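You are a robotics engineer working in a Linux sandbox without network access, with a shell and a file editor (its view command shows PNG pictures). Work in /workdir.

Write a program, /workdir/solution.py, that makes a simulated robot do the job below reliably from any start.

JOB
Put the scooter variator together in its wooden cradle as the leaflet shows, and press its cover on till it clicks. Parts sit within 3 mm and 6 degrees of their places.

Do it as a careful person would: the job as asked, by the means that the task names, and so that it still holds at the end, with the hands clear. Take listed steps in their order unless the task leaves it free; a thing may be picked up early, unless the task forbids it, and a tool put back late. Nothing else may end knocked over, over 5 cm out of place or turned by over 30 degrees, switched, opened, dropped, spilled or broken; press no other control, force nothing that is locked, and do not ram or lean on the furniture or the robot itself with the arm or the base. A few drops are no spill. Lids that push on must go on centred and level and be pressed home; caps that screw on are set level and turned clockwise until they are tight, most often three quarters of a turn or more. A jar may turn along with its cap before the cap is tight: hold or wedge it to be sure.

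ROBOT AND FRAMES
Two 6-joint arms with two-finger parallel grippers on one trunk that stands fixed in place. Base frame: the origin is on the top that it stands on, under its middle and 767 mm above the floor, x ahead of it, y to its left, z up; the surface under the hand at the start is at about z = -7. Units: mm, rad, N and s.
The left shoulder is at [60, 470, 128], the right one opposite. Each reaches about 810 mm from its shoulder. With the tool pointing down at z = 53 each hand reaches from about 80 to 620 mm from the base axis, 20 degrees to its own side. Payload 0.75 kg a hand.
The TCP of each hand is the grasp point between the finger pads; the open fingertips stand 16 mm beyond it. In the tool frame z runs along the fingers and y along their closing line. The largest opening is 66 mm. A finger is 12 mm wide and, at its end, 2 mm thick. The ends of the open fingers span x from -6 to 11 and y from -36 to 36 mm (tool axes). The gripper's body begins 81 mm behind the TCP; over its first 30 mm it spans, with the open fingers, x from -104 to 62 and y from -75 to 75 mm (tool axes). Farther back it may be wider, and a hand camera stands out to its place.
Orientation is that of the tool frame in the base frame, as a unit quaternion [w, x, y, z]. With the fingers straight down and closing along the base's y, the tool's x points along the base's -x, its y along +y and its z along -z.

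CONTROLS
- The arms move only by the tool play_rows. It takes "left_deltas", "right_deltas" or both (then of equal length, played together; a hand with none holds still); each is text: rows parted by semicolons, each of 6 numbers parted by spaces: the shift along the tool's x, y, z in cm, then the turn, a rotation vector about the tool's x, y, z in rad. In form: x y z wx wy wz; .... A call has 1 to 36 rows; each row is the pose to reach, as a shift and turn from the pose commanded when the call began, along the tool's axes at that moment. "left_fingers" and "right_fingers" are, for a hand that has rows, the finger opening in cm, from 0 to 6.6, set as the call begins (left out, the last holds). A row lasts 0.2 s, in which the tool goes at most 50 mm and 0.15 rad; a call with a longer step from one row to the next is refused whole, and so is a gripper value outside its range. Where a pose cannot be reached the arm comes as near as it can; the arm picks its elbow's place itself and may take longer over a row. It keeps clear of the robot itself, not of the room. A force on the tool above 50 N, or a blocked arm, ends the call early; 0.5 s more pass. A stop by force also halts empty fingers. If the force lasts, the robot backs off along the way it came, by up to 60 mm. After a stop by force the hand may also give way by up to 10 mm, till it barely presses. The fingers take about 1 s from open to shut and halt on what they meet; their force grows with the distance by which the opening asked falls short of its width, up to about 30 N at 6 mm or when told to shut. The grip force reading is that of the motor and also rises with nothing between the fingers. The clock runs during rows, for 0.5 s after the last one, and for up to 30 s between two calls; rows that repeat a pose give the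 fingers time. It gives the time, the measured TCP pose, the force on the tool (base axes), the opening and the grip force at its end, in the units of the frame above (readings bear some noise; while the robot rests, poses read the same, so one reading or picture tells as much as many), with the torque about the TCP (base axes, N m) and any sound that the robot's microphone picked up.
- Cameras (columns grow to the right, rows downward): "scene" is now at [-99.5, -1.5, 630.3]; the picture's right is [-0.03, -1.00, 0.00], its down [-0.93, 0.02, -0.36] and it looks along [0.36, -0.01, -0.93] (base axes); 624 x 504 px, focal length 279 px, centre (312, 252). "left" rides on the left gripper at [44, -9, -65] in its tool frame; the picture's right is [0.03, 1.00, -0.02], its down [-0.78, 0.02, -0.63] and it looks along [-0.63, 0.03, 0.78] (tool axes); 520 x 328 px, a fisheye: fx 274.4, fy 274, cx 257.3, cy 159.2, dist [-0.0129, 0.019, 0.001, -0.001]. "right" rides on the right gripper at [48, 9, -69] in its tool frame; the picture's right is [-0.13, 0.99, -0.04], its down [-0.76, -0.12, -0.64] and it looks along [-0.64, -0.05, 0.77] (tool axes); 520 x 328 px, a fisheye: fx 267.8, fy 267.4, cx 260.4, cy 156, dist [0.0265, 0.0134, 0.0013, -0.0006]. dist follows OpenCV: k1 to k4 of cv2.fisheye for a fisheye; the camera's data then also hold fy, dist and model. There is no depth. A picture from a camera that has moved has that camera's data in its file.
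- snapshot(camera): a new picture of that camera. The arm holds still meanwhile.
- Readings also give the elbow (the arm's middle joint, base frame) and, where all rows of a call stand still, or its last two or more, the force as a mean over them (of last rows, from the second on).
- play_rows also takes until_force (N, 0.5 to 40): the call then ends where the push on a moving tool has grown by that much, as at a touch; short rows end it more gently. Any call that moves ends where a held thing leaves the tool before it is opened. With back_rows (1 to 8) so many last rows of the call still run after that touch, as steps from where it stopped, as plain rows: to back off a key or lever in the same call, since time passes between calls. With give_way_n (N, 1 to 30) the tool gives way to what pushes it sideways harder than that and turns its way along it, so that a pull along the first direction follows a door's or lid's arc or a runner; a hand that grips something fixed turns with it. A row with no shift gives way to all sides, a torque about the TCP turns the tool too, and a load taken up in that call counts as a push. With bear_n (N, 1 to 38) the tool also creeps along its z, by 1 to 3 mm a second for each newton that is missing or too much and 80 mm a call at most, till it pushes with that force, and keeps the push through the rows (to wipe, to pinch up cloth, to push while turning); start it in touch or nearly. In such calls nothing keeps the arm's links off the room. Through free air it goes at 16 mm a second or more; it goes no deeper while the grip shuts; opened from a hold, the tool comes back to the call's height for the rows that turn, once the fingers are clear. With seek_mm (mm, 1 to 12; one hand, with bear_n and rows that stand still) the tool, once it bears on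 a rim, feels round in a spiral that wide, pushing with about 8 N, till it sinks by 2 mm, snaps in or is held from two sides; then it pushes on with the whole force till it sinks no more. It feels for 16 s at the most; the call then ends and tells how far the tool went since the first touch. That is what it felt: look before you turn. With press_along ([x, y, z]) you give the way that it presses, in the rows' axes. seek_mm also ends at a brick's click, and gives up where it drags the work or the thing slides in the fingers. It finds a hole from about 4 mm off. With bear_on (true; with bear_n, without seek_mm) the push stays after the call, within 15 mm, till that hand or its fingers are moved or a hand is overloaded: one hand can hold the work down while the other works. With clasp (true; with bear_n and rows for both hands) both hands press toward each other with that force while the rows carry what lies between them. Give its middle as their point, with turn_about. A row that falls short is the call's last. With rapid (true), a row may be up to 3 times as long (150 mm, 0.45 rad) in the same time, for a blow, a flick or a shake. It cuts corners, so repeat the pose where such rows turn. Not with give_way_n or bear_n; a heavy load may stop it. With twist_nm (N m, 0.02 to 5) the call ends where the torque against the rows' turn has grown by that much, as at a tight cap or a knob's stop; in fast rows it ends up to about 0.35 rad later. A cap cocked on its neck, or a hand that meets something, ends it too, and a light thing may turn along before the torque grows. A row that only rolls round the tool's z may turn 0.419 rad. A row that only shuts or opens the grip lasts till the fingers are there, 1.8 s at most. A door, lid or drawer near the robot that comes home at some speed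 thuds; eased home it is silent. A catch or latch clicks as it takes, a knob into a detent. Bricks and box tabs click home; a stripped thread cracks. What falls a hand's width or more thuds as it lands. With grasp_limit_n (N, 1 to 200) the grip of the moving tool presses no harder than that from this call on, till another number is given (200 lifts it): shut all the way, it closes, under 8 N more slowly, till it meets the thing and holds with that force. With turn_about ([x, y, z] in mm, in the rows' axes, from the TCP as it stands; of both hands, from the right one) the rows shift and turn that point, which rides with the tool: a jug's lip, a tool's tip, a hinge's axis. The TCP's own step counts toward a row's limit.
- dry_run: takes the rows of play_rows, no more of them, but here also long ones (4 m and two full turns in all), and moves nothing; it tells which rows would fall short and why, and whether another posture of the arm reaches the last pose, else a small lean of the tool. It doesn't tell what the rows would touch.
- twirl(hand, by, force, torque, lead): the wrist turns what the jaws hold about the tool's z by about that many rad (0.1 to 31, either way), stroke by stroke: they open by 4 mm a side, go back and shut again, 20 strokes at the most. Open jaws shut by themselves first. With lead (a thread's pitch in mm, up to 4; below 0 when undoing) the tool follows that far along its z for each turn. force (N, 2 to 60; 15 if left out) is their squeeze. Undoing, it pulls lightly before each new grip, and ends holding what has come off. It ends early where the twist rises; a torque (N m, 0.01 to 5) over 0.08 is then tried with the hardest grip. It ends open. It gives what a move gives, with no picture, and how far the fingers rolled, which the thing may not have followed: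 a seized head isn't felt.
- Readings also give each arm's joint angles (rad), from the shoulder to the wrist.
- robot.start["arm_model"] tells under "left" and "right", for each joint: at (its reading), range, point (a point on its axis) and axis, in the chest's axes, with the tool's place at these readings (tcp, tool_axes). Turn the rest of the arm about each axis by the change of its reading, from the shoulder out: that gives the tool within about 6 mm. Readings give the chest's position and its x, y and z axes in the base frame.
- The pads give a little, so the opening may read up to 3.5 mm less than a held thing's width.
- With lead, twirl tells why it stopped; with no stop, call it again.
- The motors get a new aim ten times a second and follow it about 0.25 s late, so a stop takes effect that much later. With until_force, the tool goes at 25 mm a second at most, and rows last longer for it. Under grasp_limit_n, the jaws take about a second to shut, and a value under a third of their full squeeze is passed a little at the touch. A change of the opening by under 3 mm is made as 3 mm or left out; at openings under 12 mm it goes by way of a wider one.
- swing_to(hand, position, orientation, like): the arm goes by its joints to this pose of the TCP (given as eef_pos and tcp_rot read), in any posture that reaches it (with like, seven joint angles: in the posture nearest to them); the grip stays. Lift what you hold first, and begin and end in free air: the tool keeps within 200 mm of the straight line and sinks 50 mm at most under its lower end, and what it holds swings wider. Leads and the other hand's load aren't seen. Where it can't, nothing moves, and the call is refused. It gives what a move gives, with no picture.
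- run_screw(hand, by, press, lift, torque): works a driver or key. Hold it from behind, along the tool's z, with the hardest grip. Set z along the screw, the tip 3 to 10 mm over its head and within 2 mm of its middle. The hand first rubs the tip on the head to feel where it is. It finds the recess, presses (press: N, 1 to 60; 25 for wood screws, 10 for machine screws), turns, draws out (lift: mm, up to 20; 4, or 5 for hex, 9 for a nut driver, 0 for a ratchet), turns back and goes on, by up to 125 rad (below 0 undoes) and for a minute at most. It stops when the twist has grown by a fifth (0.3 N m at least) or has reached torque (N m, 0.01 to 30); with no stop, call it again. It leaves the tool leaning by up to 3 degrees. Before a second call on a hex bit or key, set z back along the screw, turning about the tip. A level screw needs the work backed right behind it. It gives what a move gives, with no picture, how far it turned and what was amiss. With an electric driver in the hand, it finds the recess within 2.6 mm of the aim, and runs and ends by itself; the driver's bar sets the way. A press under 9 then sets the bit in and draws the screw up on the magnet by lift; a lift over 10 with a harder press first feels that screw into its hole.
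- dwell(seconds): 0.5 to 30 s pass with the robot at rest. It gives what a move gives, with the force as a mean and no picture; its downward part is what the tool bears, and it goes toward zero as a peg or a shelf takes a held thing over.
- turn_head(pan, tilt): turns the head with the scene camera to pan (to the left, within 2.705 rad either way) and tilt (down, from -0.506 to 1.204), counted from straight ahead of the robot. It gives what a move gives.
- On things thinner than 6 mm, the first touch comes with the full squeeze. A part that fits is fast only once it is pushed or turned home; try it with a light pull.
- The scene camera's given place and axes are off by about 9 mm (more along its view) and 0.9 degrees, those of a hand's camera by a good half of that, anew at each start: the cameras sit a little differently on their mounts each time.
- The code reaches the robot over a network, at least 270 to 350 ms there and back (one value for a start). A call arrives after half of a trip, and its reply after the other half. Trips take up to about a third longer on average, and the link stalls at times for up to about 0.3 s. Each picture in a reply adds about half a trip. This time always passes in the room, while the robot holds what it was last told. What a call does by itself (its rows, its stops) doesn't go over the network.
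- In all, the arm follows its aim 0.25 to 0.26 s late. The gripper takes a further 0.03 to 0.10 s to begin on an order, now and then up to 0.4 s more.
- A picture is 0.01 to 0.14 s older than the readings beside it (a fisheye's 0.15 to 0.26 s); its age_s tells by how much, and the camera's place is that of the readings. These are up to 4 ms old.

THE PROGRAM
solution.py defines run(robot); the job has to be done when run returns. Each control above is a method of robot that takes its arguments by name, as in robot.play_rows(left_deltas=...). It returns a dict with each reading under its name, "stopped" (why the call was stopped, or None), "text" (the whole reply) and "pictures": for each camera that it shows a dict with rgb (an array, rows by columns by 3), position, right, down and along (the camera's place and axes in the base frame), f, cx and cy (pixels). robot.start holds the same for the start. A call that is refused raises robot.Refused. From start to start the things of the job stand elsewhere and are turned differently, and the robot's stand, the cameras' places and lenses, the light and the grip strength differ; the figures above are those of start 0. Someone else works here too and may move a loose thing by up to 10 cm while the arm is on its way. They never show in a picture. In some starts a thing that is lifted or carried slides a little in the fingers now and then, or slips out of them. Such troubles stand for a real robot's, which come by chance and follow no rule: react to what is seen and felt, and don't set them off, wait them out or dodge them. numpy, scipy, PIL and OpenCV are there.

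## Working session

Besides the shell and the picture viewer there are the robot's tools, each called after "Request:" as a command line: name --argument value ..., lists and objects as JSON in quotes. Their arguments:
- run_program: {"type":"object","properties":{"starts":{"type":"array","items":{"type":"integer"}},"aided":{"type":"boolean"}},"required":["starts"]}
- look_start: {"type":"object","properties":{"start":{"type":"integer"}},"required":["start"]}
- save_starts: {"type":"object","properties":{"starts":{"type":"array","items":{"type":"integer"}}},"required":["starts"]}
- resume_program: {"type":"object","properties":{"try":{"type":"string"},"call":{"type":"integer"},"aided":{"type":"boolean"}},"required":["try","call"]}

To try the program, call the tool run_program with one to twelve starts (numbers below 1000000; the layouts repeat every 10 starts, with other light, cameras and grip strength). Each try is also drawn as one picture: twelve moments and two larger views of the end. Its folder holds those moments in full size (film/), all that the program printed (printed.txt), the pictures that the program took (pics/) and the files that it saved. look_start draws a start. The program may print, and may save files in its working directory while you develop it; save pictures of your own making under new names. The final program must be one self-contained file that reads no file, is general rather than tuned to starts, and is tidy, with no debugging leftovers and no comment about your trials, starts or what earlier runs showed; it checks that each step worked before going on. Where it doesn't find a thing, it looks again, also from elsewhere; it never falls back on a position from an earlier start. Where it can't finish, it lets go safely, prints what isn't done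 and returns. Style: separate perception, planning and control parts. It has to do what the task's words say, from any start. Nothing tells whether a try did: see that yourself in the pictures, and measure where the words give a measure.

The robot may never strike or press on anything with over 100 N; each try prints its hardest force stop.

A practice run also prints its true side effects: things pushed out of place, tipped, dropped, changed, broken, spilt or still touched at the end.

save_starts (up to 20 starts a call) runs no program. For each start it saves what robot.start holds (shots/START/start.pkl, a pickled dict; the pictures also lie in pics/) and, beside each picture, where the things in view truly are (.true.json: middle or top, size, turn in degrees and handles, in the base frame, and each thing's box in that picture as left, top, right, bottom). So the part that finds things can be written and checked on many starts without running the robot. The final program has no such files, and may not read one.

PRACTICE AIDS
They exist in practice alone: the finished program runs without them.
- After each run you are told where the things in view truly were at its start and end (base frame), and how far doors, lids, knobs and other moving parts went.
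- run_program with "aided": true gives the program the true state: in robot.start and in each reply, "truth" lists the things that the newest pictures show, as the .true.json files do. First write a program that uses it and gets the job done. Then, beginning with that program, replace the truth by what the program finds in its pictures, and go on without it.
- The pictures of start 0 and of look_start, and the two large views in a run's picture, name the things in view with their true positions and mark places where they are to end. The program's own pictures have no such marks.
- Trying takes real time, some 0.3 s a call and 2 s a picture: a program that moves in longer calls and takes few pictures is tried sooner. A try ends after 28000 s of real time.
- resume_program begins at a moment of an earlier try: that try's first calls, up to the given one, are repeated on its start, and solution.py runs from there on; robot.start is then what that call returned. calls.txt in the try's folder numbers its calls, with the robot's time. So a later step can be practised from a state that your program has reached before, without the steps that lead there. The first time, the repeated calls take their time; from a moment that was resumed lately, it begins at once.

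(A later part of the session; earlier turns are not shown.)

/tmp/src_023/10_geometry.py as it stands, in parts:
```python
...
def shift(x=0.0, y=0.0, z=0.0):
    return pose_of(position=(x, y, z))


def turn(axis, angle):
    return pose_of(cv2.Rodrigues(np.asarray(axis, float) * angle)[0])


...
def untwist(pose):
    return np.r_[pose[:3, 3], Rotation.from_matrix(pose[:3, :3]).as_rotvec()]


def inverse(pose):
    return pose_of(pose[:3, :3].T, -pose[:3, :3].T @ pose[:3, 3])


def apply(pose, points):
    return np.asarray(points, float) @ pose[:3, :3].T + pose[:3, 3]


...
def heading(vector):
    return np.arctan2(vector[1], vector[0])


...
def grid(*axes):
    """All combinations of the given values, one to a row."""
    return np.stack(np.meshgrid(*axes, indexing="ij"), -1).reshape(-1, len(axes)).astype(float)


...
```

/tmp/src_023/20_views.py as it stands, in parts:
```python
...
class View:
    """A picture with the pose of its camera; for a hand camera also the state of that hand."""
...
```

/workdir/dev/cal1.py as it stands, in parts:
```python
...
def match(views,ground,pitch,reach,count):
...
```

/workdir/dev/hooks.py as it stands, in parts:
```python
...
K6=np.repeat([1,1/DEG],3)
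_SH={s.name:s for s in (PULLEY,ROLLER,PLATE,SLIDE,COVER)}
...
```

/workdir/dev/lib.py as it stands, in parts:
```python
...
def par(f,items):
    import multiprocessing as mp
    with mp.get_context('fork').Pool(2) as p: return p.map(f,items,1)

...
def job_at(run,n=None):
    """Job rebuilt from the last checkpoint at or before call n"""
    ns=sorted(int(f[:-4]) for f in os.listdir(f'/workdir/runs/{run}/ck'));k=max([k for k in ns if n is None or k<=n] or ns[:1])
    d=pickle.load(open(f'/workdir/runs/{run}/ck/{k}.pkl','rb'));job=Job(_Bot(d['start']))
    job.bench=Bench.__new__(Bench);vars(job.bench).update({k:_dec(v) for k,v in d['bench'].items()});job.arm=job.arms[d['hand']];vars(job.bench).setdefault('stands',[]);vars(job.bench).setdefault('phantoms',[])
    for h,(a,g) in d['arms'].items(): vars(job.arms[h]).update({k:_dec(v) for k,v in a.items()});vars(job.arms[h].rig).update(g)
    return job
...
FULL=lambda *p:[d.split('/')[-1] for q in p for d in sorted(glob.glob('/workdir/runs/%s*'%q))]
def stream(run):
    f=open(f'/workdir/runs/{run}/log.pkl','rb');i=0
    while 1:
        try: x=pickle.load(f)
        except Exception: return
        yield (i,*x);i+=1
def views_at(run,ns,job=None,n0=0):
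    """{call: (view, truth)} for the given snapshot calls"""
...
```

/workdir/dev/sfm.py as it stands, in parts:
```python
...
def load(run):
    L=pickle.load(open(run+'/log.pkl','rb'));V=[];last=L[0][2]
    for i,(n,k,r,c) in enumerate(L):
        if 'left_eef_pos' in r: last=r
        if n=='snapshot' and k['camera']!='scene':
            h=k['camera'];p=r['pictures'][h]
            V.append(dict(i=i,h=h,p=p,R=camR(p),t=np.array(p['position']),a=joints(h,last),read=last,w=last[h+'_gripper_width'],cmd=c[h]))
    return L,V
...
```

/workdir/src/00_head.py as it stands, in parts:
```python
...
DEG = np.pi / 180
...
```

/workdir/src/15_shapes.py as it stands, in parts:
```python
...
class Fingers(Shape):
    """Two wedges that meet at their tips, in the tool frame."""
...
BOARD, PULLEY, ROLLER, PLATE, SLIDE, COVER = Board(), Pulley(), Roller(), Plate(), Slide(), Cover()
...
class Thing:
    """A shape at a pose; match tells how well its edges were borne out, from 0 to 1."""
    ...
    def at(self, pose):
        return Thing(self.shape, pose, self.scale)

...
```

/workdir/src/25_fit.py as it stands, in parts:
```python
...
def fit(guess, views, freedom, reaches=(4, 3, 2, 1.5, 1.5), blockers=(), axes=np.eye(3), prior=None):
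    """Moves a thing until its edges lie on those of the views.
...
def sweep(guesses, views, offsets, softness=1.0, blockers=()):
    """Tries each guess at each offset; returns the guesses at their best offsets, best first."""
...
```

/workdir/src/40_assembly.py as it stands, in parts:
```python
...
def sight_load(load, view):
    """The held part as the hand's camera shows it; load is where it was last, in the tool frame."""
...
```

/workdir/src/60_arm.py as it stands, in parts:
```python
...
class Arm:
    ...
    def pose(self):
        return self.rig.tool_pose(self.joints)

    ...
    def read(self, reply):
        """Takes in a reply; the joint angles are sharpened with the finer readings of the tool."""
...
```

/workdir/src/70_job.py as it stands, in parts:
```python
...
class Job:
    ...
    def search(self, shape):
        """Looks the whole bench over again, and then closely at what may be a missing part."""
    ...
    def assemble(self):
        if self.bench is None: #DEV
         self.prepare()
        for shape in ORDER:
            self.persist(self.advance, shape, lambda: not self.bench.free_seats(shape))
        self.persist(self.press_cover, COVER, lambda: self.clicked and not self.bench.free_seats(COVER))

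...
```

View /tmp/a.png

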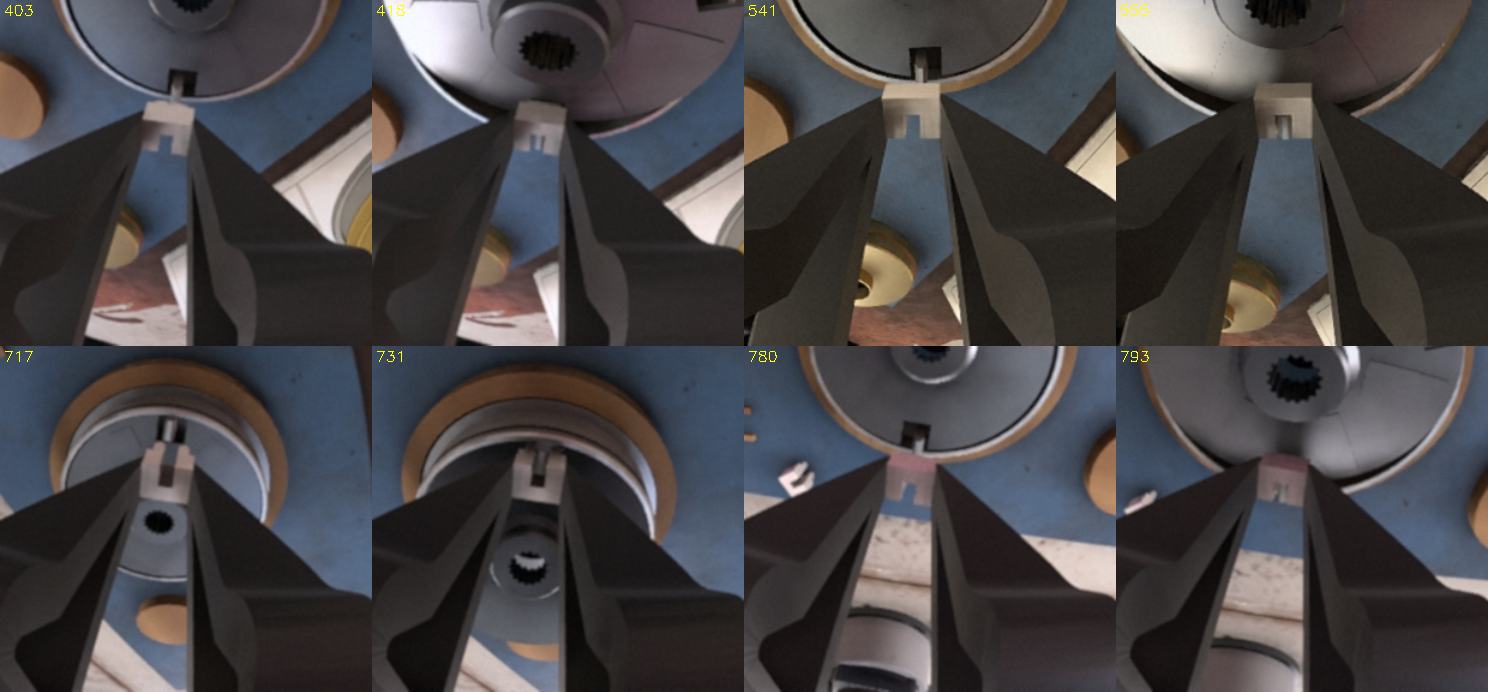

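```bash
cd /workdir; cat > dev/mkslides.py <<'E'
from lib import *
import re
def one(run):
    L=open(f'/workdir/runs/{run}/log.txt').read().split('\n');ev=[];cur=None;rev=None
    for l in L:
        m=re.match(r'\[(\d+) ',l)
        if not m: continue
        n=int(m[1])
        if ' track ' in l: rev=n
        if '] insert ' in l or '] turn ' in l: cur=dict(shape=l.split('] ')[1].split(' [')[0][7:],n0=n) if '] insert' in l else None
        if cur and ' grip ' in l: cur['grip']=n
        if cur and ' held [' in l:
            m=re.search(r'held \[([^]]*)\] \[([^]]*)\] (\S+)',l);cur.update(held=n,rev=rev,d=np.array(m[1].split(),float),a=np.array(m[2].split(),float),creep=[])
        if cur and 'held' in cur and 'creep' in l: cur['creep'].append(np.array(re.search(r'creep \[([^]]*)\]',l)[1].split(),float))
        if cur and 'down left' in l and 'held' in cur: cur.update(down=n+1,line=l);ev.append(dict(cur))
    snaps=[i for i,name,k,r in stream(run) if name=='snapshot']
    need=set()
    for e in ev:
        e['revs']=[s for s in snaps if s<=e['rev']][-3:];need|={e['held'],e['down']}|(set(e['revs']) if e['shape']=='slide piece' else set())
    if not ev: return []
    V=views_at(run,need);pk=lambda v:(v.picture,v.rig.hand,v.joints,v.opening)
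    for e in ev:
        e['run']=run;e['vheld']=pk(V[e['held']][0]);e['theld']=V[e['held']][1]
        if e['shape']!='roller': e['vdown']=pk(V[e['down']][0]);e['tdown']=V[e['down']][1]
        if e['shape']=='slide piece': e['vrev']=[pk(V[s][0]) for s in e['revs']]
    return ev
R=sum(par(one,FULL('023','035','037')),[]);pickle.dump(R,open('/workdir/runs/inserts.pkl','wb'));print(len(R))
E
time dev/py dev/mkslides.py; cat > /tmp/t2.py <<'E'
from lib import *
R=[e for e in pickle.load(open('/workdir/runs/inserts.pkl','rb')) if e['shape']=='slide piece']
def one(e):
    job=job_at(e['run'],e['held']);b=job.bench;mk=lambda p:View(p[0],job.arms[p[1]].rig,p[2],p[3]);V=[mk(p) for p in e['vrev']]
    pul=fit(b.pulley,V,(1,1,.5,.002,.002,.03),blockers=b.fitted);pl=[p for p in b.fitted if p.shape is PLATE][0]
    pl=fit(pl.at(pul.pose),V,(1.5,1.5,.1,.002,.002,.06),blockers=[pul]+[p for p in b.fitted if p.shape is SLIDE])
    a=round(float(e['line'].split(' a ')[1].split()[0])/120)*120*DEG;S=pul.pose@turn(Z,a);m=inverse(S)@pl.pose@turn(Z,a)
    notch=apply(m,(38,0,0))-(38,0,0);tilt=[t.get('tilt') for t in e['tdown'] if 'ramp' in t['name']]
    ax=turn(Z,-e['vheld'][2][0])[:3,:3];C=np.array(e['creep']);c=[np.array([np.interp(z,C[::-1,2],C[::-1,k]) for k in (0,1,2)])@ax@S[:3,:3] for z in (6,4.5)]
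    return (abs(notch[1]),'%s %4d nsl %d notch rad %5.2f tan %5.2f yaw %4.1f | hand rad %5.2f %5.2f tan %5.2f | left %s tilt %s'%(e['run'][:3]+e['run'][9:],e['held'],len(b.fitted)-7,notch[0],notch[1],heading(m[:,0])/DEG,c[0][0],c[1][0],c[1][1],e['line'].split('left ')[1][:4],tilt))
out=sorted(par(one,R));print(len(out))
for _,l in out:
    if _>.45 or not l.endswith('[0]'): print(l)
E
time dev/py /tmp/t2.py
```

```text
282
79
02378  354 nsl 0 notch rad  0.80 tan  0.06 yaw -0.8 | hand rad  0.73  0.67 tan  0.16 | left -0.8 tilt [2]
03799  413 nsl 2 notch rad -0.68 tan -0.09 yaw -0.9 | hand rad  0.94  0.71 tan  0.12 | left -0.4 tilt [1]
02372  428 nsl 2 notch rad -0.10 tan  0.11 yaw -0.2 | hand rad -0.17 -0.25 tan -0.24 | left -0.9 tilt [2]
03585  476 nsl 0 notch rad -0.75 tan  0.21 yaw  0.3 | hand rad -0.54 -0.55 tan  0.09 | left 0.1  tilt [3]
03797  365 nsl 0 notch rad -0.53 tan -0.25 yaw  0.7 | hand rad -0.72 -0.72 tan  0.13 | left -0.3 tilt [2]
02371  328 nsl 0 notch rad -1.04 tan  0.36 yaw  0.2 | hand rad -0.33 -0.29 tan  0.28 | left 0.3  tilt [1]
03797  717 nsl 2 notch rad  0.81 tan -0.42 yaw -0.1 | hand rad -0.71 -0.71 tan -0.13 | left 2.6  tilt [19]
03791  436 nsl 2 notch rad  0.53 tan -0.43 yaw  0.0 | hand rad  0.30  0.52 tan -0.41 | left -0.8 tilt [2]
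02378  395 nsl 1 notch rad -0.62 tan -0.46 yaw -0.3 | hand rad  0.27  0.35 tan  0.56 | left 0.1  tilt [0]
03584  376 nsl 0 notch rad -0.06 tan -0.47 yaw  0.1 | hand rad  0.17  0.09 tan  0.07 | left -0.3 tilt [0]
02375  405 nsl 1 notch rad  0.05 tan  0.51 yaw -0.6 | hand rad -0.32 -0.14 tan  0.43 | left -0.3 tilt [0]
02376  355 nsl 0 notch rad -0.34 tan  0.51 yaw -0.0 | hand rad -0.20  0.07 tan  0.11 | left -0.2 tilt [0]
03584  648 nsl 1 notch rad -0.36 tan  0.54 yaw  0.5 | hand rad -0.35  0.74 tan -0.17 | left -0.1 tilt [0]
03792  409 nsl 2 notch rad  0.70 tan -0.55 yaw -0.7 | hand rad  0.02 -0.05 tan -0.37 | left -0.5 tilt [0]
03793  524 nsl 2 notch rad  0.61 tan -0.55 yaw -0.6 | hand rad -0.35 -0.14 tan -0.15 | left -0.0 tilt [2]
03583  678 nsl 2 notch rad -0.45 tan  0.56 yaw  0.1 | hand rad -0.37  0.10 tan  0.14 | left -0.3 tilt [0]
03797  917 nsl 1 notch rad -0.91 tan -0.57 yaw -0.4 | hand rad  0.52  0.49 tan  0.18 | left 0.5  tilt [1]
02380  421 nsl 1 notch rad  0.85 tan  0.59 yaw  0.7 | hand rad -0.18 -0.14 tan  0.26 | left 0.5  tilt [0]
02374  478 nsl 1 notch rad  0.70 tan -0.61 yaw  0.2 | hand rad -0.15 -0.14 tan -0.30 | left 0.2  tilt [0]
03585  516 nsl 1 notch rad  0.45 tan -0.62 yaw  0.0 | hand rad  0.52  0.54 tan  0.15 | left 0.2  tilt [13]
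03793  430 nsl 1 notch rad -0.33 tan  0.65 yaw -0.3 | hand rad -0.59 -0.50 tan -0.22 | left 0.1  tilt [1]
03794  331 nsl 0 notch rad -0.53 tan -0.67 yaw  0.1 | hand rad -0.50 -0.55 tan -0.15 | left -0.1 tilt [0]
03796  322 nsl 0 notch rad -0.33 tan  0.70 yaw  0.2 | hand rad -0.41 -0.45 tan  0.03 | left -0.6 tilt [0]
03585  701 nsl 2 notch rad  0.26 tan -0.71 yaw -2.2 | hand rad  0.24  0.27 tan -0.23 | left -0.5 tilt [0]
02376  395 nsl 1 notch rad -0.16 tan -0.73 yaw -0.0 | hand rad -0.06 -0.03 tan -0.16 | left -0.1 tilt [9]
03796  362 nsl 1 notch rad -0.10 tan -0.75 yaw -0.2 | hand rad  0.14  0.20 tan -0.18 | left -0.0 tilt [0]
03582  454 nsl 0 notch rad  0.07 tan -0.80 yaw -0.1 | hand rad  0.06  0.01 tan -0.31 | left -0.4 tilt [0]
03799  375 nsl 1 notch rad  0.33 tan -0.81 yaw -0.3 | hand rad -0.26 -0.19 tan  0.50 | left -0.2 tilt [0]
03797  447 nsl 0 notch rad -0.55 tan -0.82 yaw  0.2 | hand rad -0.98 -0.55 tan -0.29 | left 0.2  tilt [0]
03797  676 nsl 1 notch rad  0.48 tan  0.82 yaw -0.2 | hand rad  0.08  0.26 tan  0.04 | left 0.1  tilt [0]
03795  376 nsl 1 notch rad  0.47 tan  0.85 yaw -0.1 | hand rad  0.23  0.23 tan  0.13 | left -0.9 tilt [2]
03792  330 nsl 0 notch rad -0.27 tan -0.86 yaw -0.3 | hand rad -0.65 -0.70 tan  0.20 | left 0.2  tilt [2]
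02372  350 nsl 0 notch rad -0.34 tan -0.87 yaw -0.1 | hand rad  0.22  0.30 tan  0.25 | left -0.1 tilt [0]
03794  370 nsl 1 notch rad -0.38 tan  0.88 yaw  0.1 | hand rad  0.43  0.28 tan  0.00 | left 0.1  tilt [0]
03793  396 nsl 1 notch rad  0.26 tan  0.90 yaw -0.0 | hand rad -0.02  0.03 tan -0.31 | left 2.0  tilt [5]
03792  368 nsl 1 notch rad -0.33 tan  0.92 yaw  0.2 | hand rad -0.22 -0.11 tan -0.23 | left -0.7 tilt [3]
03797  955 nsl 2 notch rad  0.13 tan  0.93 yaw -0.3 | hand rad  1.35  1.39 tan -0.05 | left -1.4 tilt [4]
03798  376 nsl 1 notch rad -0.48 tan -0.99 yaw -0.5 | hand rad -0.79 -1.30 tan -0.32 | left -0.1 tilt [2]
03582  615 nsl 2 notch rad  0.07 tan -1.00 yaw -1.4 | hand rad -0.40  0.63 tan -0.26 | left -0.1 tilt [0]
037100  446 nsl 1 notch rad  0.02 tan -1.00 yaw -0.5 | hand rad -0.38 -0.06 tan -0.13 | left -0.1 tilt [0]
03798  337 nsl 0 notch rad -0.28 tan  1.02 yaw -0.0 | hand rad -0.59 -0.61 tan  0.56 | left 0.3  tilt [1]
03799  337 nsl 0 notch rad  0.50 tan  1.03 yaw  0.4 | hand rad -0.04 -0.04 tan  0.07 | left 0.5  tilt [0]
03791  329 nsl 0 notch rad -0.49 tan -1.04 yaw -0.6 | hand rad -0.27 -0.27 tan  0.20 | left 0.1  tilt [0]
02380  327 nsl 0 notch rad -0.23 tan -1.07 yaw -0.1 | hand rad -0.42 -0.35 tan -0.06 | left -0.4 tilt [1]
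02374  516 nsl 2 notch rad  0.22 tan  1.13 yaw  0.3 | hand rad -0.10 -0.16 tan -0.00 | left 0.2  tilt [3]
02371  367 nsl 1 notch rad  0.48 tan -1.17 yaw -0.5 | hand rad  0.01  0.00 tan -0.50 | left -0.3 tilt [0]
02379  419 nsl 2 notch rad  0.34 tan -1.19 yaw -0.5 | hand rad  0.32  0.62 tan  0.05 | left -1.1 tilt [3]
02375  445 nsl 2 notch rad  0.76 tan -1.20 yaw -1.2 | hand rad -0.27 -0.17 tan -0.38 | left 0.5  tilt [2]
02373  937 nsl 2 notch rad  0.11 tan  1.28 yaw  0.3 | hand rad  0.47  0.14 tan  0.16 | left 0.2  tilt [0]
03583  617 nsl 1 notch rad  0.33 tan -1.32 yaw -0.8 | hand rad -0.42 -0.23 tan  0.33 | left -0.2 tilt [0]
03797  403 nsl 1 notch rad -0.23 tan  1.44 yaw  0.6 | hand rad -0.27  0.64 tan  0.25 | left 1.6  tilt [20]
03797  541 nsl 1 notch rad -0.52 tan  1.55 yaw  0.9 | hand rad -0.37 -0.31 tan -0.32 | left 0.5  tilt [20]
03797  638 nsl 0 notch rad -0.40 tan  1.65 yaw  1.9 | hand rad -0.87 -0.99 tan  0.30 | left -0.1 tilt [1]
03797  849 nsl 1 notch rad  0.49 tan -1.93 yaw -1.6 | hand rad  0.09  0.05 tan  0.34 | left 2.2  tilt [20]
02373  627 nsl 1 notch rad -0.21 tan -1.94 yaw -2.0 | hand rad -0.72 -0.72 tan -0.60 | left 13.8 tilt [0]
02373  636 nsl 1 notch rad -0.21 tan -1.94 yaw -2.0 | hand rad  0.58  0.56 tan -0.45 | left -0.1 tilt [1]
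03797  780 nsl 1 notch rad -0.12 tan -2.11 yaw -1.7 | hand rad -0.55 -0.52 tan  0.12 | left 2.4  tilt [15]
real	0m4.340s
user	0m2.906s
sys	0m2.521s

real	0m11.764s
user	0m21.955s
sys	0m0.583s
```

```bash
cd /workdir; for d in runs/023* runs/035* runs/037*; do echo "$d $(awk '/insert ramp/{f=1;h=$6} f&&/ held /{a=$0} f&&/ grip /{g=$0} f&&/down left/{b=$0} f&&/seen/{sub(/.*grip/,"",g);sub(/.*down left/,"",b);sub(/.*seen/,"");print g,"|",b,"|",$0;exit}' $d/log.txt)"; done | cut -c6-200
```

```text
023_start71  -0.3 [-0.06 -0.1   0.19 -0.42 -0.04  0.07] |  -0.1 r 0.62 a -89.1 z -0.09 yaw -240.0 tilt 0.2 |  r 1.03 a -74.7 z 0.10 yaw 0.2 tilt 0.5 0.77 True
023_start72  -0.5 [-0.22  0.35  0.57 -0.19 -0.13  0.22] |  0.3 r 0.53 a 30.5 z 0.29 yaw -120.1 tilt 0.3 |  r 0.87 a 7.2 z -0.01 yaw -0.1 tilt 0.2 0.84 True
023_start73  -0.4 [-0.24  0.85  0.36  0.16 -0.02 -0.31] |  0.2 r 0.53 a 64.5 z 0.17 yaw -119.7 tilt 0.2 |  r 0.51 a -3.1 z -0.14 yaw 0.1 tilt 0.3 0.74 True
023_start74  -0.3 [-0.27 -0.66  1.36  0.35  0.16 -0.24] |  0.1 r 0.60 a -25.4 z 0.07 yaw -239.7 tilt 0.3 |  r 0.93 a -33.8 z -0.02 yaw 0.3 tilt 0.4 0.77 True
023_start75  -0.6 [ 0.42  0.11  1.23 -0.19 -0.05 -0.26] |  -0.4 r 0.42 a 50.1 z -0.41 yaw -240.1 tilt 0.4 |  r 0.81 a -172.7 z 0.04 yaw 0.3 tilt 0.5 0.85 True
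023_start76  -0.7 [-0.15 -0.42  0.54  0.21  0.45 -0.36] |  0.4 r 0.19 a -169.5 z 0.41 yaw 0.2 tilt 0.4 |  r 0.63 a 5.2 z -0.07 yaw -0.1 tilt 0.6 0.82 True
023_start77 
023_start78  -0.2 [ 0.24  0.44  1.02  0.13 -0.1   0.29] |  0.5 r 0.86 a -49.9 z 0.47 yaw -0.4 tilt 0.2 |  r 0.99 a -83.8 z 0.01 yaw -0.8 tilt 0.3 0.81 True
023_start79  -0.4 [-0.46 -0.24  0.06  0.5   0.13 -0.09] |  0.4 r 0.81 a 146.3 z 0.40 yaw -239.9 tilt 0.2 |  r 0.94 a 150.5 z -0.02 yaw -0.0 tilt 0.5 0.84 True
023_start80  -0.7 [ 0.46  0.73  1.33  0.01 -0.43 -0.42] |  -0.1 r 0.50 a -129.4 z -0.09 yaw -0.1 tilt 0.1 |  r 1.02 a -102.8 z -0.13 yaw -0.1 tilt 0.3 0.82 True
035_start81 
035_start82  -0.4 [ 0.38 -0.32  2.07  0.03 -0.03 -0.08] |  0.5 r 0.71 a 64.1 z 0.48 yaw 0.1 tilt 0.1 |  r 0.39 a 33.6 z -0.16 yaw -0.1 tilt 0.1 0.82 True
035_start83  -0.5 [ 0.11  0.13  0.82 -0.29 -0.31 -0.08] |  |  r 0.94 a 43.6 z 0.02 yaw -0.9 tilt 0.1 0.83 True
035_start84  -0.4 [ 0.53  0.72  0.44 -0.15 -0.34  0.14] |  0.3 r 0.61 a 74.6 z 0.31 yaw 0.3 tilt 1.0 |  r 0.54 a 25.4 z -0.29 yaw 0.2 tilt 0.2 0.80 True
035_start85  -0.7 [-0.52 -0.78  0.98 -0.47 -0.2  -0.09] |  -0.1 r 0.61 a -37.6 z -0.10 yaw -240.0 tilt 0.9 |  r 0.75 a -62.4 z 0.08 yaw 0.2 tilt 0.6 0.78 True
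035_start86 
035_start88 
035_start90 
037_start100  -0.4 [-0.69 -0.07  0.52 -0.33 -0.03  0.52] |  0.1 r 0.45 a -168.3 z 0.15 yaw -240.0 tilt 0.1 |  r 0.56 a -107.5 z -0.00 yaw -0.0 tilt 0.7 0.80/1049 True
037_start91  -0.3 [-0.54 -0.05  0.    0.19 -0.61  0.26] |  -0.2 r 0.93 a 23.5 z -0.15 yaw -0.8 tilt 1.1 |  r 0.83 a -5.9 z 0.01 yaw -0.6 tilt 0.5 0.79/1140 True
037_start92  -0.7 [ 0.07 -0.3   0.9  -0.04 -0.01  0.16] |  0.0 r 0.68 a -17.0 z 0.01 yaw -240.2 tilt 0.2 |  r 0.73 a 7.9 z -0.00 yaw -0.3 tilt 0.4 0.78/1038 True
037_start93  -0.3 [ 0.22  0.33  2.23  0.1  -0.14 -0.08] |  0.1 r 0.09 a 170.0 z 0.06 yaw -119.8 tilt 0.1 |  r 0.59 a -173.9 z 0.00 yaw -0.2 tilt 0.9 0.78/1097 True
037_start94  -0.6 [ 0.29  0.48  0.19 -0.31  0.16  0.14] |  0.1 r 1.15 a -0.2 z 0.10 yaw -239.8 tilt 0.1 |  r 0.88 a -7.0 z 0.03 yaw 0.1 tilt 0.3 0.84/1175 True
037_start95  -0.6 [ 0.3  -0.89  1.06 -0.19 -0.15  0.2 ] |  0.1 r 0.59 a 79.9 z 0.12 yaw -239.7 tilt 0.2 |  r 0.39 a 78.3 z -0.05 yaw 0.2 tilt 0.7 0.78/1016 True
037_start96  -0.1 [-0.57  0.26  1.    0.31 -0.05 -0.28] |  0.1 r 0.22 a -89.5 z 0.09 yaw -119.8 tilt 0.3 |  r 0.66 a -120.0 z 0.06 yaw 0.2 tilt 0.6 0.77/1042 True
037_start97  -0.5 [-0.5   0.56  0.95  0.58  0.21 -0.23] |  -0.4 r 0.16 a -12.2 z -0.43 yaw -119.5 tilt 0.4 |  r 0.86 a -6.1 z 0.09 yaw 0.7 tilt 0.4 0.81/1096 True
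037_start98  -0.5 [ 1.06 -0.87  2.34  0.02  0.05  0.03] |  0.5 r 1.05 a -131.4 z 0.47 yaw 0.2 tilt 0.4 |  r 1.06 a -134.2 z -0.03 yaw 0.0 tilt 0.4 0.80/1127 True
037_start99  -0.4 [ 1.05 -0.13 -0.07  0.33  0.02 -0.07] |  -0.0 r 0.69 a 45.6 z -0.03 yaw -239.6 tilt 0.2 |  r 0.87 a 57.0 z -0.06 yaw 0.4 tilt 0.3 0.80/1129 True
```

```bash
cd /workdir && cat > /tmp/t3.py <<'E'
from lib import *
A=pickle.load(open('/workdir/runs/inserts.pkl','rb'))
R=[(e,A[i+1]) for i,e in enumerate(A[:-1]) if e['shape']=='ramp plate' and A[i+1]['shape']=='slide piece']
def one(x):
    e,f=x
    job=job_at(e['run'],e['held']);b=job_at(e['run'],f['held']).bench;mk=lambda p:View(p[0],job.arms[p[1]].rig,p[2],p[3]);out=[]
    for V in ([mk(e['vdown'])],[mk(p) for p in f['vrev']]):
        pl=Thing(PLATE,b.pulley.pose,b.pulley.scale)
        pul=fit(b.pulley,V,(1,1,.2,0,0,.03),blockers=[pl])
        pl=fit(pl.at(pul.pose),V,(1,1,.2,.002,.002,.03),blockers=[pul])
        out.append(np.r_[(untwist(inverse(pul.pose)@pl.pose)*K6)[[0,1,2,5]],pul.match,pl.match])
    l=e['line'];r,a=float(l.split(' r ')[1].split()[0]),float(l.split(' a ')[1].split()[0])*DEG
    return np.r_[r*np.cos(a),r*np.sin(a),out[0],out[1]]
O=np.array(par(one,R));print(O);print('readings',(O[:,:2]-O[:,8:10]).std(0),(O[:,:2]-O[:,8:10]).mean(0),'camera',(O[:,2:6]-O[:,8:12]).std(0),(O[:,2:6]-O[:,8:12]).mean(0))
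E
time dev/py /tmp/t3.py
```

```text
[[ 0.01 -0.62 -0.25 -0.97  0.31  0.24  0.79  0.83  0.32 -1.02  0.04  0.21  0.81  0.78]
 [ 0.46  0.27  0.55  0.11  0.12  0.14  0.79  0.85  0.87  0.11 -0.03 -0.08  0.8   0.84]
 [ 0.23  0.48  0.12  0.02  0.19  0.33  0.75  0.8   0.54  0.01 -0.14  0.13  0.78  0.74]
 [ 0.54 -0.26  0.36 -0.49  0.24  0.46  0.67  0.8   0.68 -0.6  -0.02  0.39  0.77  0.78]
 [ 0.27  0.32 -0.16  0.04 -0.02  0.07  0.71  0.86 -0.82 -0.11  0.    0.3   0.8   0.85]
 [-0.19 -0.03  0.25 -0.27  0.1  -0.31  0.69  0.83  0.63  0.01 -0.17 -0.05  0.77  0.81]
 [ 0.55 -0.66  0.19 -0.79  0.38 -0.56  0.71  0.81  0.11 -0.99  0.02 -0.8   0.79  0.81]
 [-0.67  0.45 -0.79  0.68  0.26  0.21  0.75  0.84 -1.05  0.42 -0.22 -0.13  0.74  0.81]
 [-0.32 -0.39 -0.43 -0.81  0.12 -0.17  0.79  0.85 -0.22 -0.98 -0.14 -0.13  0.8   0.82]
 [ 0.31  0.64  0.53  0.14  0.54  0.28  0.79  0.72  0.57  0.4  -0.04 -0.14  0.74  0.75]
 [ 0.16  0.59  0.24  0.24  0.09  0.    0.79  0.83  0.51  0.24 -0.28  0.15  0.77  0.8 ]
 [ 0.48 -0.37  0.09 -0.46  0.23 -0.03  0.68  0.78  0.35 -0.67  0.01  0.27  0.77  0.78]
 [-0.44 -0.09 -0.66 -0.4   0.21 -0.13  0.79  0.85 -0.17 -0.52 -0.07 -0.13  0.78  0.8 ]
 [ 0.85  0.37  0.31 -0.08  0.15 -0.46  0.77  0.82  0.82 -0.09 -0.02 -0.56  0.81  0.79]
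 [ 0.65 -0.2   0.73  0.09  0.13 -0.01  0.74  0.82  0.72  0.1  -0.04 -0.28  0.81  0.78]
 [-0.09  0.02 -0.72 -0.23  0.1   0.19  0.77  0.8  -0.54 -0.03 -0.07 -0.08  0.76  0.77]
 [ 1.15 -0.    0.58 -0.15  0.17  0.14  0.78  0.86  0.89 -0.1   0.01  0.08  0.81  0.84]
 [ 0.1   0.58  0.03  0.11 -0.13  0.16  0.78  0.83  0.11  0.38 -0.11  0.22  0.81  0.78]
 [ 0.   -0.22 -0.15 -0.74  0.13  0.35  0.76  0.8  -0.34 -0.57  0.03  0.18  0.79  0.77]
 [ 0.16 -0.03  0.22 -0.1   0.08  0.79  0.78  0.83  0.87 -0.1   0.05  0.68  0.82  0.8 ]
 [-0.69 -0.79 -0.75 -0.47  0.3   0.21  0.73  0.8  -0.75 -0.76 -0.06 -0.02  0.76  0.8 ]
 [ 0.48  0.49  0.6   0.81  0.25  0.57  0.8   0.8   0.49  0.75 -0.06  0.43  0.78  0.8 ]]
readings [0.41 0.23] [-0.03  0.21] camera [0.3  0.17 0.15 0.19] [-0.17  0.02  0.24  0.08]
real	0m4.087s
user	0m6.474s
sys	0m0.554s
```

```bash
cd /workdir; cat > /tmp/t4.py <<'E'
from lib import *
A=pickle.load(open('/workdir/runs/inserts.pkl','rb'))
def one(e):
    job=job_at(e['run'],e['held']);b=job.bench;p=e['vheld'];view=View(p[0],job.arms[p[1]].rig,p[2],p[3]);shape=_SH[e['shape']]
    return e['run'],e['held'],e['shape'],e['d'],e['a']
for e in A:
    if abs(e['d']).max()>0.7 or abs(e['a']).max()>3.2: print(e['run'],e['held'],e['shape'],e['d'],e['a'],e['line'].split('left')[1][:5])
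S=np.array([np.r_[e['d'],e['a']] for e in A if e['shape']=='slide piece' and abs(e['d']).max()<1]);print(S.mean(0),S.std(0),np.corrcoef(S[:,0],S[:,4])[0,1])
E
time dev/py /tmp/t4.py
```

```text
023_start71 328 slide piece [-0.46  0.03  0.06] [-0.38  3.55 -0.31]  0.3 
023_start73 937 slide piece [1.71 0.07 0.61] [-0.56 10.33 -0.14]  0.2 
023_start74 559 cover [ 0.1  -0.09  0.75] [ 0.18 -0.23 -0.05]  0.0 
023_start76 79 roller [0.44 0.04 0.81] [-0.49 -0.07  0.31]  -0.2
023_start76 469 cover [0.   0.02 0.74] [ 0.79  1.33 -0.84]  -0.2
023_start76 504 cover [ 0.53 -0.99  0.16] [ 2.43  0.89 -0.06]  0.2 
035_start85 172 roller [-1.05  0.04  3.62] [ 0.02 -0.01 -0.51]  -1.1
035_start85 516 slide piece [ 0.9  -0.1   0.07] [-0.13 -1.06 -0.39]  0.2 
035_start85 701 slide piece [-0.11  0.15  0.16] [-0.61  8.33 -0.47]  -0.5
035_start86 80 roller [-1.43  0.25  2.59] [-0.05 -0.01  1.  ]  0.3 
035_start88 145 roller [-0.36  0.06  3.83] [-0.16 -0.01  0.16]  -0.3
035_start90 79 roller [-1.3  -0.06  1.98] [-0.23 -0.    0.17]  -0.1
037_start100 328 slide piece [-0.93 -0.01  3.66] [0.42 1.45 0.28]  -0.8
037_start92 368 slide piece [ 0.31  0.03 -0.04] [0.01 3.74 0.53]  -0.7
037_start93 396 slide piece [-6.56 -0.2   0.32] [ -0.4  -31.95   0.04]  2.0 
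037_start94 79 roller [-1.8   0.09  2.98] [0.05 0.01 0.87]  0.3 
037_start95 376 slide piece [ 0.88 -0.02  0.13] [ 0.27  3.47 -0.48]  -0.9
037_start96 400 slide piece [-0.6   0.07  2.23] [-0.85  2.17 -0.88]  -1.0
037_start96 436 cover [-1.9  -0.26  3.99] [ 0.41  0.45 -0.26]  -0.6
037_start97 284 roller [0.83 0.02 0.47] [-0.06  0.    0.18]  -0.3
037_start97 541 slide piece [-0.5  -0.1   1.65] [0.66 1.66 0.97]  0.5 
037_start97 1037 cover [-0.72 -0.02  0.23] [ 0.1  -0.17 -0.03]  -1.1
037_start98 80 roller [-1.25 -0.04  1.84] [-0.19  0.01 -0.19]  0.1 
037_start98 337 slide piece [ 0.64  0.04 -0.11] [-0.28  4.91  0.5 ]  0.3 
[ 0.01  0.02  0.2  -0.19  1.2  -0.1 ] [0.31 0.1  0.14 0.69 1.57 0.59] 0.259039678496099
real	0m0.631s
user	0m0.372s
sys	0m0.256s
```

```bash
cd /workdir && cat > dev/mkloads.py <<'E'
import lib
from lib import *
lib.TRUTH=lambda n:'';lib.CHECKPOINT=lambda j:None
class Rep:
    class Refused(Exception): pass
    def __init__(s,run,n,start):
        s.it=stream(run);s.start=start
        for _ in range(n+1): next(s.it)
    def __getattr__(s,name):
        def call(**k):
            s.n,nm,_,r=next(s.it);assert nm==name,(s.n,nm,name);return r
        return call
def one(run):
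    job=job_at(run,0);n=min(int(f[:-4]) for f in os.listdir(f'/workdir/runs/{run}/ck'));r=job.robot=Rep(run,n,job.robot.start);out=[]
    for a in job.arms.values(): a.robot=r
    def sl(load,view):
        out.append((run,r.n,load.shape.name,load.pose,load.scale,(view.picture,view.rig.hand,view.joints,view.opening)));return sight_load(load,view)
    lib.sight_load=sl
    try: job.assemble()
    except Exception as e: print(run,repr(e))
    return out
R=sum(par(one,FULL('037')),[]);pickle.dump(R,open('/workdir/runs/loads.pkl','wb'));print(len(R))
E
time dev/py dev/mkloads.py; cat > /tmp/t5.py <<'E'
from lib import *
A=pickle.load(open('/workdir/runs/loads.pkl','rb'))
def one(e):
    run,n,name,pose,scale,p=e;job=job_at(run,n);view=View(p[0],job.arms[p[1]].rig,p[2],p[3]);load=Thing(_SH[name],pose,scale)
    axes, steps, pivot = view.tool[:3, :3], np.arange(-5, 5.1), shift(*Fingers.tips - 3 * Z)
    d=lambda h:np.r_[((h.position-apply(view.tool,load.position))@axes)[[0,2]],untwist(inverse(view.tool)@h.pose@inverse(load.pose))[4]/DEG,h.match,h.evidence/100]
    g=load.at(view.tool @ load.pose)
    steady = fit(g, [view], (0.5, 0.3, 0.3, 0.02, 0.02, 0.03), axes=axes)
    tr=fit(sweep([g],[view],grid(steps,[0],steps)@axes.T)[0],[view],(2,.3,2,.02,.02,.03),axes=axes)
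    guesses = [load.at(view.tool @ pivot @ turn(Y, angle * DEG) @ inverse(pivot) @ load.pose) for angle in ([0] if load.shape is ROLLER else range(-30, 31, 2))]
    slid = fit(sweep(guesses, [view], grid(steps, [0], steps) @ axes.T)[0], [view], (2, 0.3, 2, 0.02, 0.1, 0.03), axes=axes)
    return '%s %4d %s %s %s %s'%(run[9:],n,name[:5],d(steady),d(tr),d(slid)),name,abs(d(slid)-d(steady))[:3].max(),abs(d(tr)[:2]).max()
for l,name,x,y in par(one,A):
    if name=='slide piece' or x>1 or y>.8: print(l)
E
time dev/py /tmp/t5.py
```

```text
121
real	4m29.185s
user	7m51.980s
sys	0m1.234s
multiprocessing.pool.RemoteTraceback: 
"""
Traceback (most recent call last):
  File "/tmp/t5.py", line 4, in one
    run,n,name,pose,scale,p=e;job=job_at(run,n);view=View(p[0],job.arms[p[1]].rig,p[2],p[3]);load=Thing(_SH[name],pose,scale)
                                                                                                        ^^^
NameError: name '_SH' is not defined
"""

The above exception was the direct cause of the following exception:

Traceback (most recent call last):
  File "/tmp/t5.py", line 13, in <module>
    for l,name,x,y in par(one,A):
                      ~~~^^^^^^^
  File "/workdir/dev/lib.py", line 31, in par
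    with mp.get_context('fork').Pool(2) as p: return p.map(f,items,1)
                                                     ~~~~~^^^^^^^^^^^
NameError: name '_SH' is not defined

real	0m0.763s
user	0m0.869s
sys	0m0.153s
```

```bash
cd /workdir && echo "SH=_SH" >> dev/lib.py && sed -i 's/_SH\[/SH[/' /tmp/t5.py && time dev/py /tmp/t5.py
```

```text
100   80 rolle [-0.38 -0.07  0.    0.85  0.49] [-1.72  2.08  0.    0.88  0.49] [-1.72  2.08  0.01  0.88  0.49]
100  113 rolle [0.28 0.12 0.   0.9  0.57] [-1.07  3.06  0.    0.92  0.57] [-1.07  3.06  0.02  0.92  0.57]
100  182 rolle [ 0.02 -0.02 -0.    0.89  0.53] [-1.44  3.35  0.    0.9   0.52] [-1.44  3.34  0.02  0.9   0.52]
100  328 slide [0.8  0.21 0.49 0.59 0.76] [-0.89  3.53  1.08  0.63  0.84] [-0.93  3.66  1.45  0.62  0.82]
100  446 slide [-0.03  0.1  -0.15  0.7   1.04] [-0.54  1.02  0.29  0.7   1.03] [-0.63  1.26  1.49  0.69  1.  ]
100  520 slide [-0.08  0.07 -0.11  0.75  1.09] [-0.53  0.93  0.17  0.74  1.06] [-0.55  0.99  0.35  0.74  1.05]
91   79 rolle [-0.42 -0.21 -0.    0.92  0.54] [-0.04 -1.07 -0.    0.92  0.54] [-0.04 -1.07 -0.01  0.92  0.54]
91  111 rolle [-0.06 -0.14 -0.    0.93  0.54] [ 0.41 -1.1  -0.    0.93  0.55] [ 0.42 -1.11 -0.02  0.93  0.55]
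91  211 rolle [ 0.07 -0.14 -0.    0.93  0.58] [ 0.6  -1.21 -0.    0.92  0.6 ] [ 0.6  -1.21 -0.02  0.92  0.6 ]
91  246 rolle [ 0.41  0.09 -0.    0.9   0.56] [-0.42  1.65 -0.    0.89  0.55] [-0.42  1.65 -0.    0.89  0.55]
91  329 slide [-0.11 -0.01  0.82  0.64  0.85] [-0.52  0.83  0.95  0.64  0.84] [-0.53  1.15  2.75  0.62  0.8 ]
91  369 slide [-0.07  0.03  1.91  0.87  1.42] [-0.35  0.6   1.99  0.88  1.42] [-0.41  0.81  2.81  0.87  1.39]
91  436 slide [0.03 0.1  0.79 0.69 1.  ] [-1.34  3.13  1.14  0.71  1.04] [-1.38  3.3   1.59  0.71  1.03]
92   80 rolle [0.2  0.12 0.   0.9  0.58] [-1.1   3.21  0.    0.91  0.57] [-1.1   3.22  0.01  0.91  0.57]
92  122 rolle [-0.45  0.06  0.    0.88  0.55] [-1.29  1.7   0.    0.89  0.56] [-1.29  1.7   0.01  0.89  0.56]
92  187 rolle [-0.01 -0.17 -0.    0.94  0.61] [ 0.35 -0.92 -0.    0.94  0.61] [ 0.35 -0.92 -0.01  0.94  0.61]
92  251 rolle [ 0.17 -0.11 -0.    0.94  0.58] [ 0.58 -0.95 -0.    0.94  0.58] [ 0.58 -0.95 -0.    0.94  0.58]
92  330 slide [0.25 0.07 1.89 0.82 1.39] [-0.15  0.97  2.    0.82  1.38] [-0.2   1.26  2.96  0.78  1.28]
92  368 slide [0.04 0.01 1.74 0.77 1.29] [0.04 0.02 1.76 0.77 1.29] [0.23 0.13 3.76 0.73 1.17]
92  409 slide [0.05 0.06 0.04 0.79 1.32] [-0.22  0.59  0.31  0.8   1.32] [-0.27  0.85  1.89  0.77  1.27]
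93  180 rolle [-0.03  0.21 -0.    0.86  0.64] [-0.73  1.29 -0.    0.88  0.66] [-0.73  1.3  -0.01  0.88  0.66]
93  328 slide [-0.08  0.17 -0.57  0.71  1.27] [-0.66  1.19 -0.35  0.71  1.25] [-0.67  1.18 -0.5   0.71  1.25]
93  396 slide [0.11 0.02 2.01 0.46 0.5 ] [-0.76  0.97  0.54  0.47  0.52] [ -6.56   0.32 -31.95   0.52   0.54]
93  430 slide [-0.09 -0.02  1.61  0.46  0.48] [-0.34  0.33  1.59  0.47  0.51] [ 3.22 -5.9   0.55  0.44  0.47]
93  524 slide [-0.13  0.08  0.92  0.74  1.08] [-1.07  1.81  1.24  0.73  1.07] [-1.    1.88  2.35  0.72  1.04]
94   79 rolle [ 0.12  0.1  -0.    0.8   0.47] [-1.8   2.98  0.    0.84  0.49] [-1.8   2.98  0.01  0.84  0.49]
94  115 rolle [0.34 0.17 0.   0.92 0.64] [-0.99  2.66  0.    0.91  0.61] [-1.    2.67  0.02  0.91  0.61]
94  149 rolle [-0.2   0.01 -0.    0.91  0.59] [-2.84  5.24  0.    0.87  0.54] [-2.84  5.24  0.02  0.87  0.54]
94  182 rolle [-0.03 -0.08 -0.    0.91  0.63] [-1.51  3.06  0.    0.91  0.61] [-1.5   3.06  0.    0.91  0.61]
94  215 rolle [ 0.   -0.02 -0.    0.93  0.64] [-1.11  1.53 -0.    0.95  0.65] [-1.1   1.52 -0.    0.95  0.65]
94  251 rolle [-0.27  0.05  0.    0.88  0.58] [-1.1   1.29  0.    0.9   0.59] [-1.1   1.27  0.01  0.9   0.59]
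94  331 slide [-0.24  0.01  0.68  0.69  1.08] [-0.65  0.63  0.66  0.7   1.1 ] [-0.63  0.71  1.31  0.69  1.06]
94  370 slide [0.16 0.04 0.76 0.71 1.08] [0.12 0.11 0.77 0.71 1.08] [0.1  0.2  1.49 0.7  1.04]
94  440 slide [0.06 0.06 0.68 0.85 1.41] [-0.12  0.36  0.75  0.84  1.37] [-0.11  0.37  1.15  0.83  1.37]
95   79 rolle [0.1  0.13 0.   0.83 0.57] [-0.53  1.22 -0.    0.85  0.58] [-0.53  1.22 -0.01  0.85  0.58]
95  112 rolle [-0.04 -0.   -0.    0.86  0.6 ] [-1.29  3.01  0.    0.87  0.59] [-1.29  3.01  0.02  0.87  0.59]
95  147 rolle [0.05 0.04 0.   0.88 0.61] [-1.36  3.17  0.    0.89  0.62] [-1.36  3.17  0.03  0.89  0.62]
95  336 slide [-0.19  0.05 -0.01  0.67  1.08] [-1.21  2.05  0.27  0.69  1.1 ] [-1.22  2.06  0.33  0.69  1.1 ]
95  376 slide [0.58 0.14 0.51 0.54 0.72] [0.42 0.53 0.78 0.54 0.71] [0.72 0.41 3.62 0.52 0.65]
95  417 slide [-0.25  0.08  0.13  0.7   1.15] [-1.22  1.88  0.45  0.72  1.22] [-1.22  1.92  0.75  0.72  1.21]
96   81 rolle [-0.19  0.02 -0.    0.86  0.6 ] [-0.64  0.82 -0.    0.87  0.61] [-0.63  0.82 -0.01  0.87  0.61]
96  114 rolle [ 0.25  0.09 -0.    0.92  0.73] [-1.25  3.78 -0.    0.91  0.69] [-1.26  3.78  0.03  0.91  0.69]
96  148 rolle [-0.03  0.03  0.    0.89  0.61] [-1.77  4.21  0.    0.89  0.6 ] [-1.78  4.22  0.02  0.89  0.6 ]
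96  179 rolle [-0.31  0.07  0.    0.89  0.64] [-0.8   0.93  0.    0.9   0.64] [-0.8   0.93  0.01  0.9   0.64]
96  322 slide [-0.12  0.13  0.03  0.75  1.23] [-0.57  1.15  0.26  0.75  1.23] [-0.58  1.19  0.46  0.74  1.22]
96  362 slide [ 0.41  0.22 -0.64  0.64  1.  ] [-0.42  1.73 -0.09  0.64  1.  ] [-0.28  1.45 -0.54  0.64  1.  ]
96  400 slide [0.33 0.21 1.29 0.72 1.22] [-0.6   2.15  1.59  0.75  1.29] [-0.6   2.23  2.17  0.73  1.25]
96  436 cover [0.13 1.   1.51 0.64 1.66] [-1.9   3.99  0.44  0.84  2.78] [-1.9   3.99  0.45  0.84  2.78]
97  112 rolle [0.31 0.16 0.   0.9  0.59] [-0.66  1.94  0.    0.9   0.61] [-0.64  1.93  0.01  0.9   0.61]
97  195 rolle [0.19 0.14 0.   0.9  0.56] [-0.21  0.83 -0.    0.9   0.56] [-0.21  0.82 -0.02  0.9   0.56]
97  238 rolle [-0.14  0.05 -0.    0.8   0.5 ] [-0.85  1.18 -0.    0.81  0.5 ] [-0.85  1.18 -0.02  0.81  0.5 ]
97  284 rolle [0.91 0.3  0.   0.9  0.59] [-0.19  2.15 -0.    0.91  0.61] [-0.19  2.15 -0.    0.91  0.61]
97  365 slide [0.3  0.09 0.85 0.76 1.21] [0.01 0.62 1.09 0.76 1.2 ] [-0.02  0.84  2.25  0.74  1.15]
97  403 slide [0.06 0.09 0.2  0.73 1.14] [-0.44  0.9   0.29  0.73  1.13] [-0.44  0.94  0.55  0.73  1.12]
97  447 slide [0.17 0.12 0.65 0.61 0.99] [-0.54  1.53  0.8   0.63  1.05] [-0.49  1.52  1.34  0.61  0.99]
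97  541 slide [0.2  0.22 0.91 0.72 1.26] [-0.62  1.72  0.94  0.74  1.31] [-0.5   1.65  1.66  0.73  1.26]
97  638 slide [-0.37 -0.09  1.26  0.74  1.15] [-0.75  0.5   1.29  0.74  1.16] [-0.74  0.64  2.33  0.73  1.14]
97  676 slide [-0.05  0.12  0.5   0.76  1.33] [-0.65  1.28  0.71  0.78  1.39] [-0.68  1.36  1.04  0.77  1.38]
97  717 slide [0.17 0.14 0.13 0.76 1.27] [-0.4   1.05  0.47  0.77  1.26] [-0.35  1.09  1.82  0.76  1.26]
97  780 slide [ 0.18  0.17 -0.49  0.54  0.61] [-1.29  2.6  -0.34  0.56  0.68] [-1.04  2.14 -0.95  0.57  0.69]
97  849 slide [-0.19 -0.06  0.5   0.78  1.24] [-0.29  0.08  0.45  0.78  1.24] [-0.28  0.13  0.72  0.78  1.24]
97  917 slide [0.05 0.08 1.19 0.75 1.2 ] [-0.76  1.45  1.58  0.76  1.2 ] [-0.76  1.61  3.22  0.75  1.18]
97  955 slide [-0.31  0.03 -0.07  0.73  1.13] [-1.21  1.46 -0.04  0.73  1.09] [-1.    1.11 -0.12  0.73  1.1 ]
97 1037 cover [-0.75  0.26 -0.16  0.86  2.18] [-0.81  0.35 -0.2   0.86  2.18] [-0.81  0.35 -0.21  0.86  2.18]
98   80 rolle [-0.24  0.11  0.    0.81  0.6 ] [-1.25  1.84  0.    0.86  0.62] [-1.25  1.84  0.01  0.86  0.62]
98  113 rolle [-0.33 -0.05  0.    0.89  0.65] [-1.8   3.23 -0.    0.89  0.64] [-1.8   3.23 -0.01  0.89  0.64]
98  337 slide [0.34 0.02 2.93 0.56 0.76] [ 1.33 -1.47  2.91  0.54  0.73] [ 1.19 -1.07  4.98  0.54  0.71]
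98  376 slide [-0.08  0.05  0.17  0.58  0.81] [-0.96  1.44 -0.03  0.57  0.8 ] [-0.57  0.76 -0.48  0.55  0.77]
98  415 slide [0.54 0.17 1.88 0.7  1.12] [-0.02  1.3   2.16  0.71  1.15] [-0.1   1.51  2.8   0.7   1.14]
99  189 rolle [ 0.01 -0.02  0.    0.88  0.54] [-1.77  4.19  0.    0.89  0.54] [-1.77  4.2   0.03  0.89  0.54]
99  337 slide [0.03 0.08 1.05 0.83 1.3 ] [-0.24  0.59  1.14  0.84  1.3 ] [-0.28  0.71  1.65  0.83  1.29]
99  375 slide [-0.12  0.03  0.65  0.52  0.53] [-1.04  1.88  0.84  0.53  0.56] [-1.11  2.05  1.16  0.53  0.55]
99  413 slide [0.03 0.05 1.04 0.69 0.94] [-0.41  0.78  0.86  0.71  0.97] [-0.06  0.4   2.11  0.66  0.87]
real	0m4.364s
user	0m7.750s
sys	0m0.382s
```

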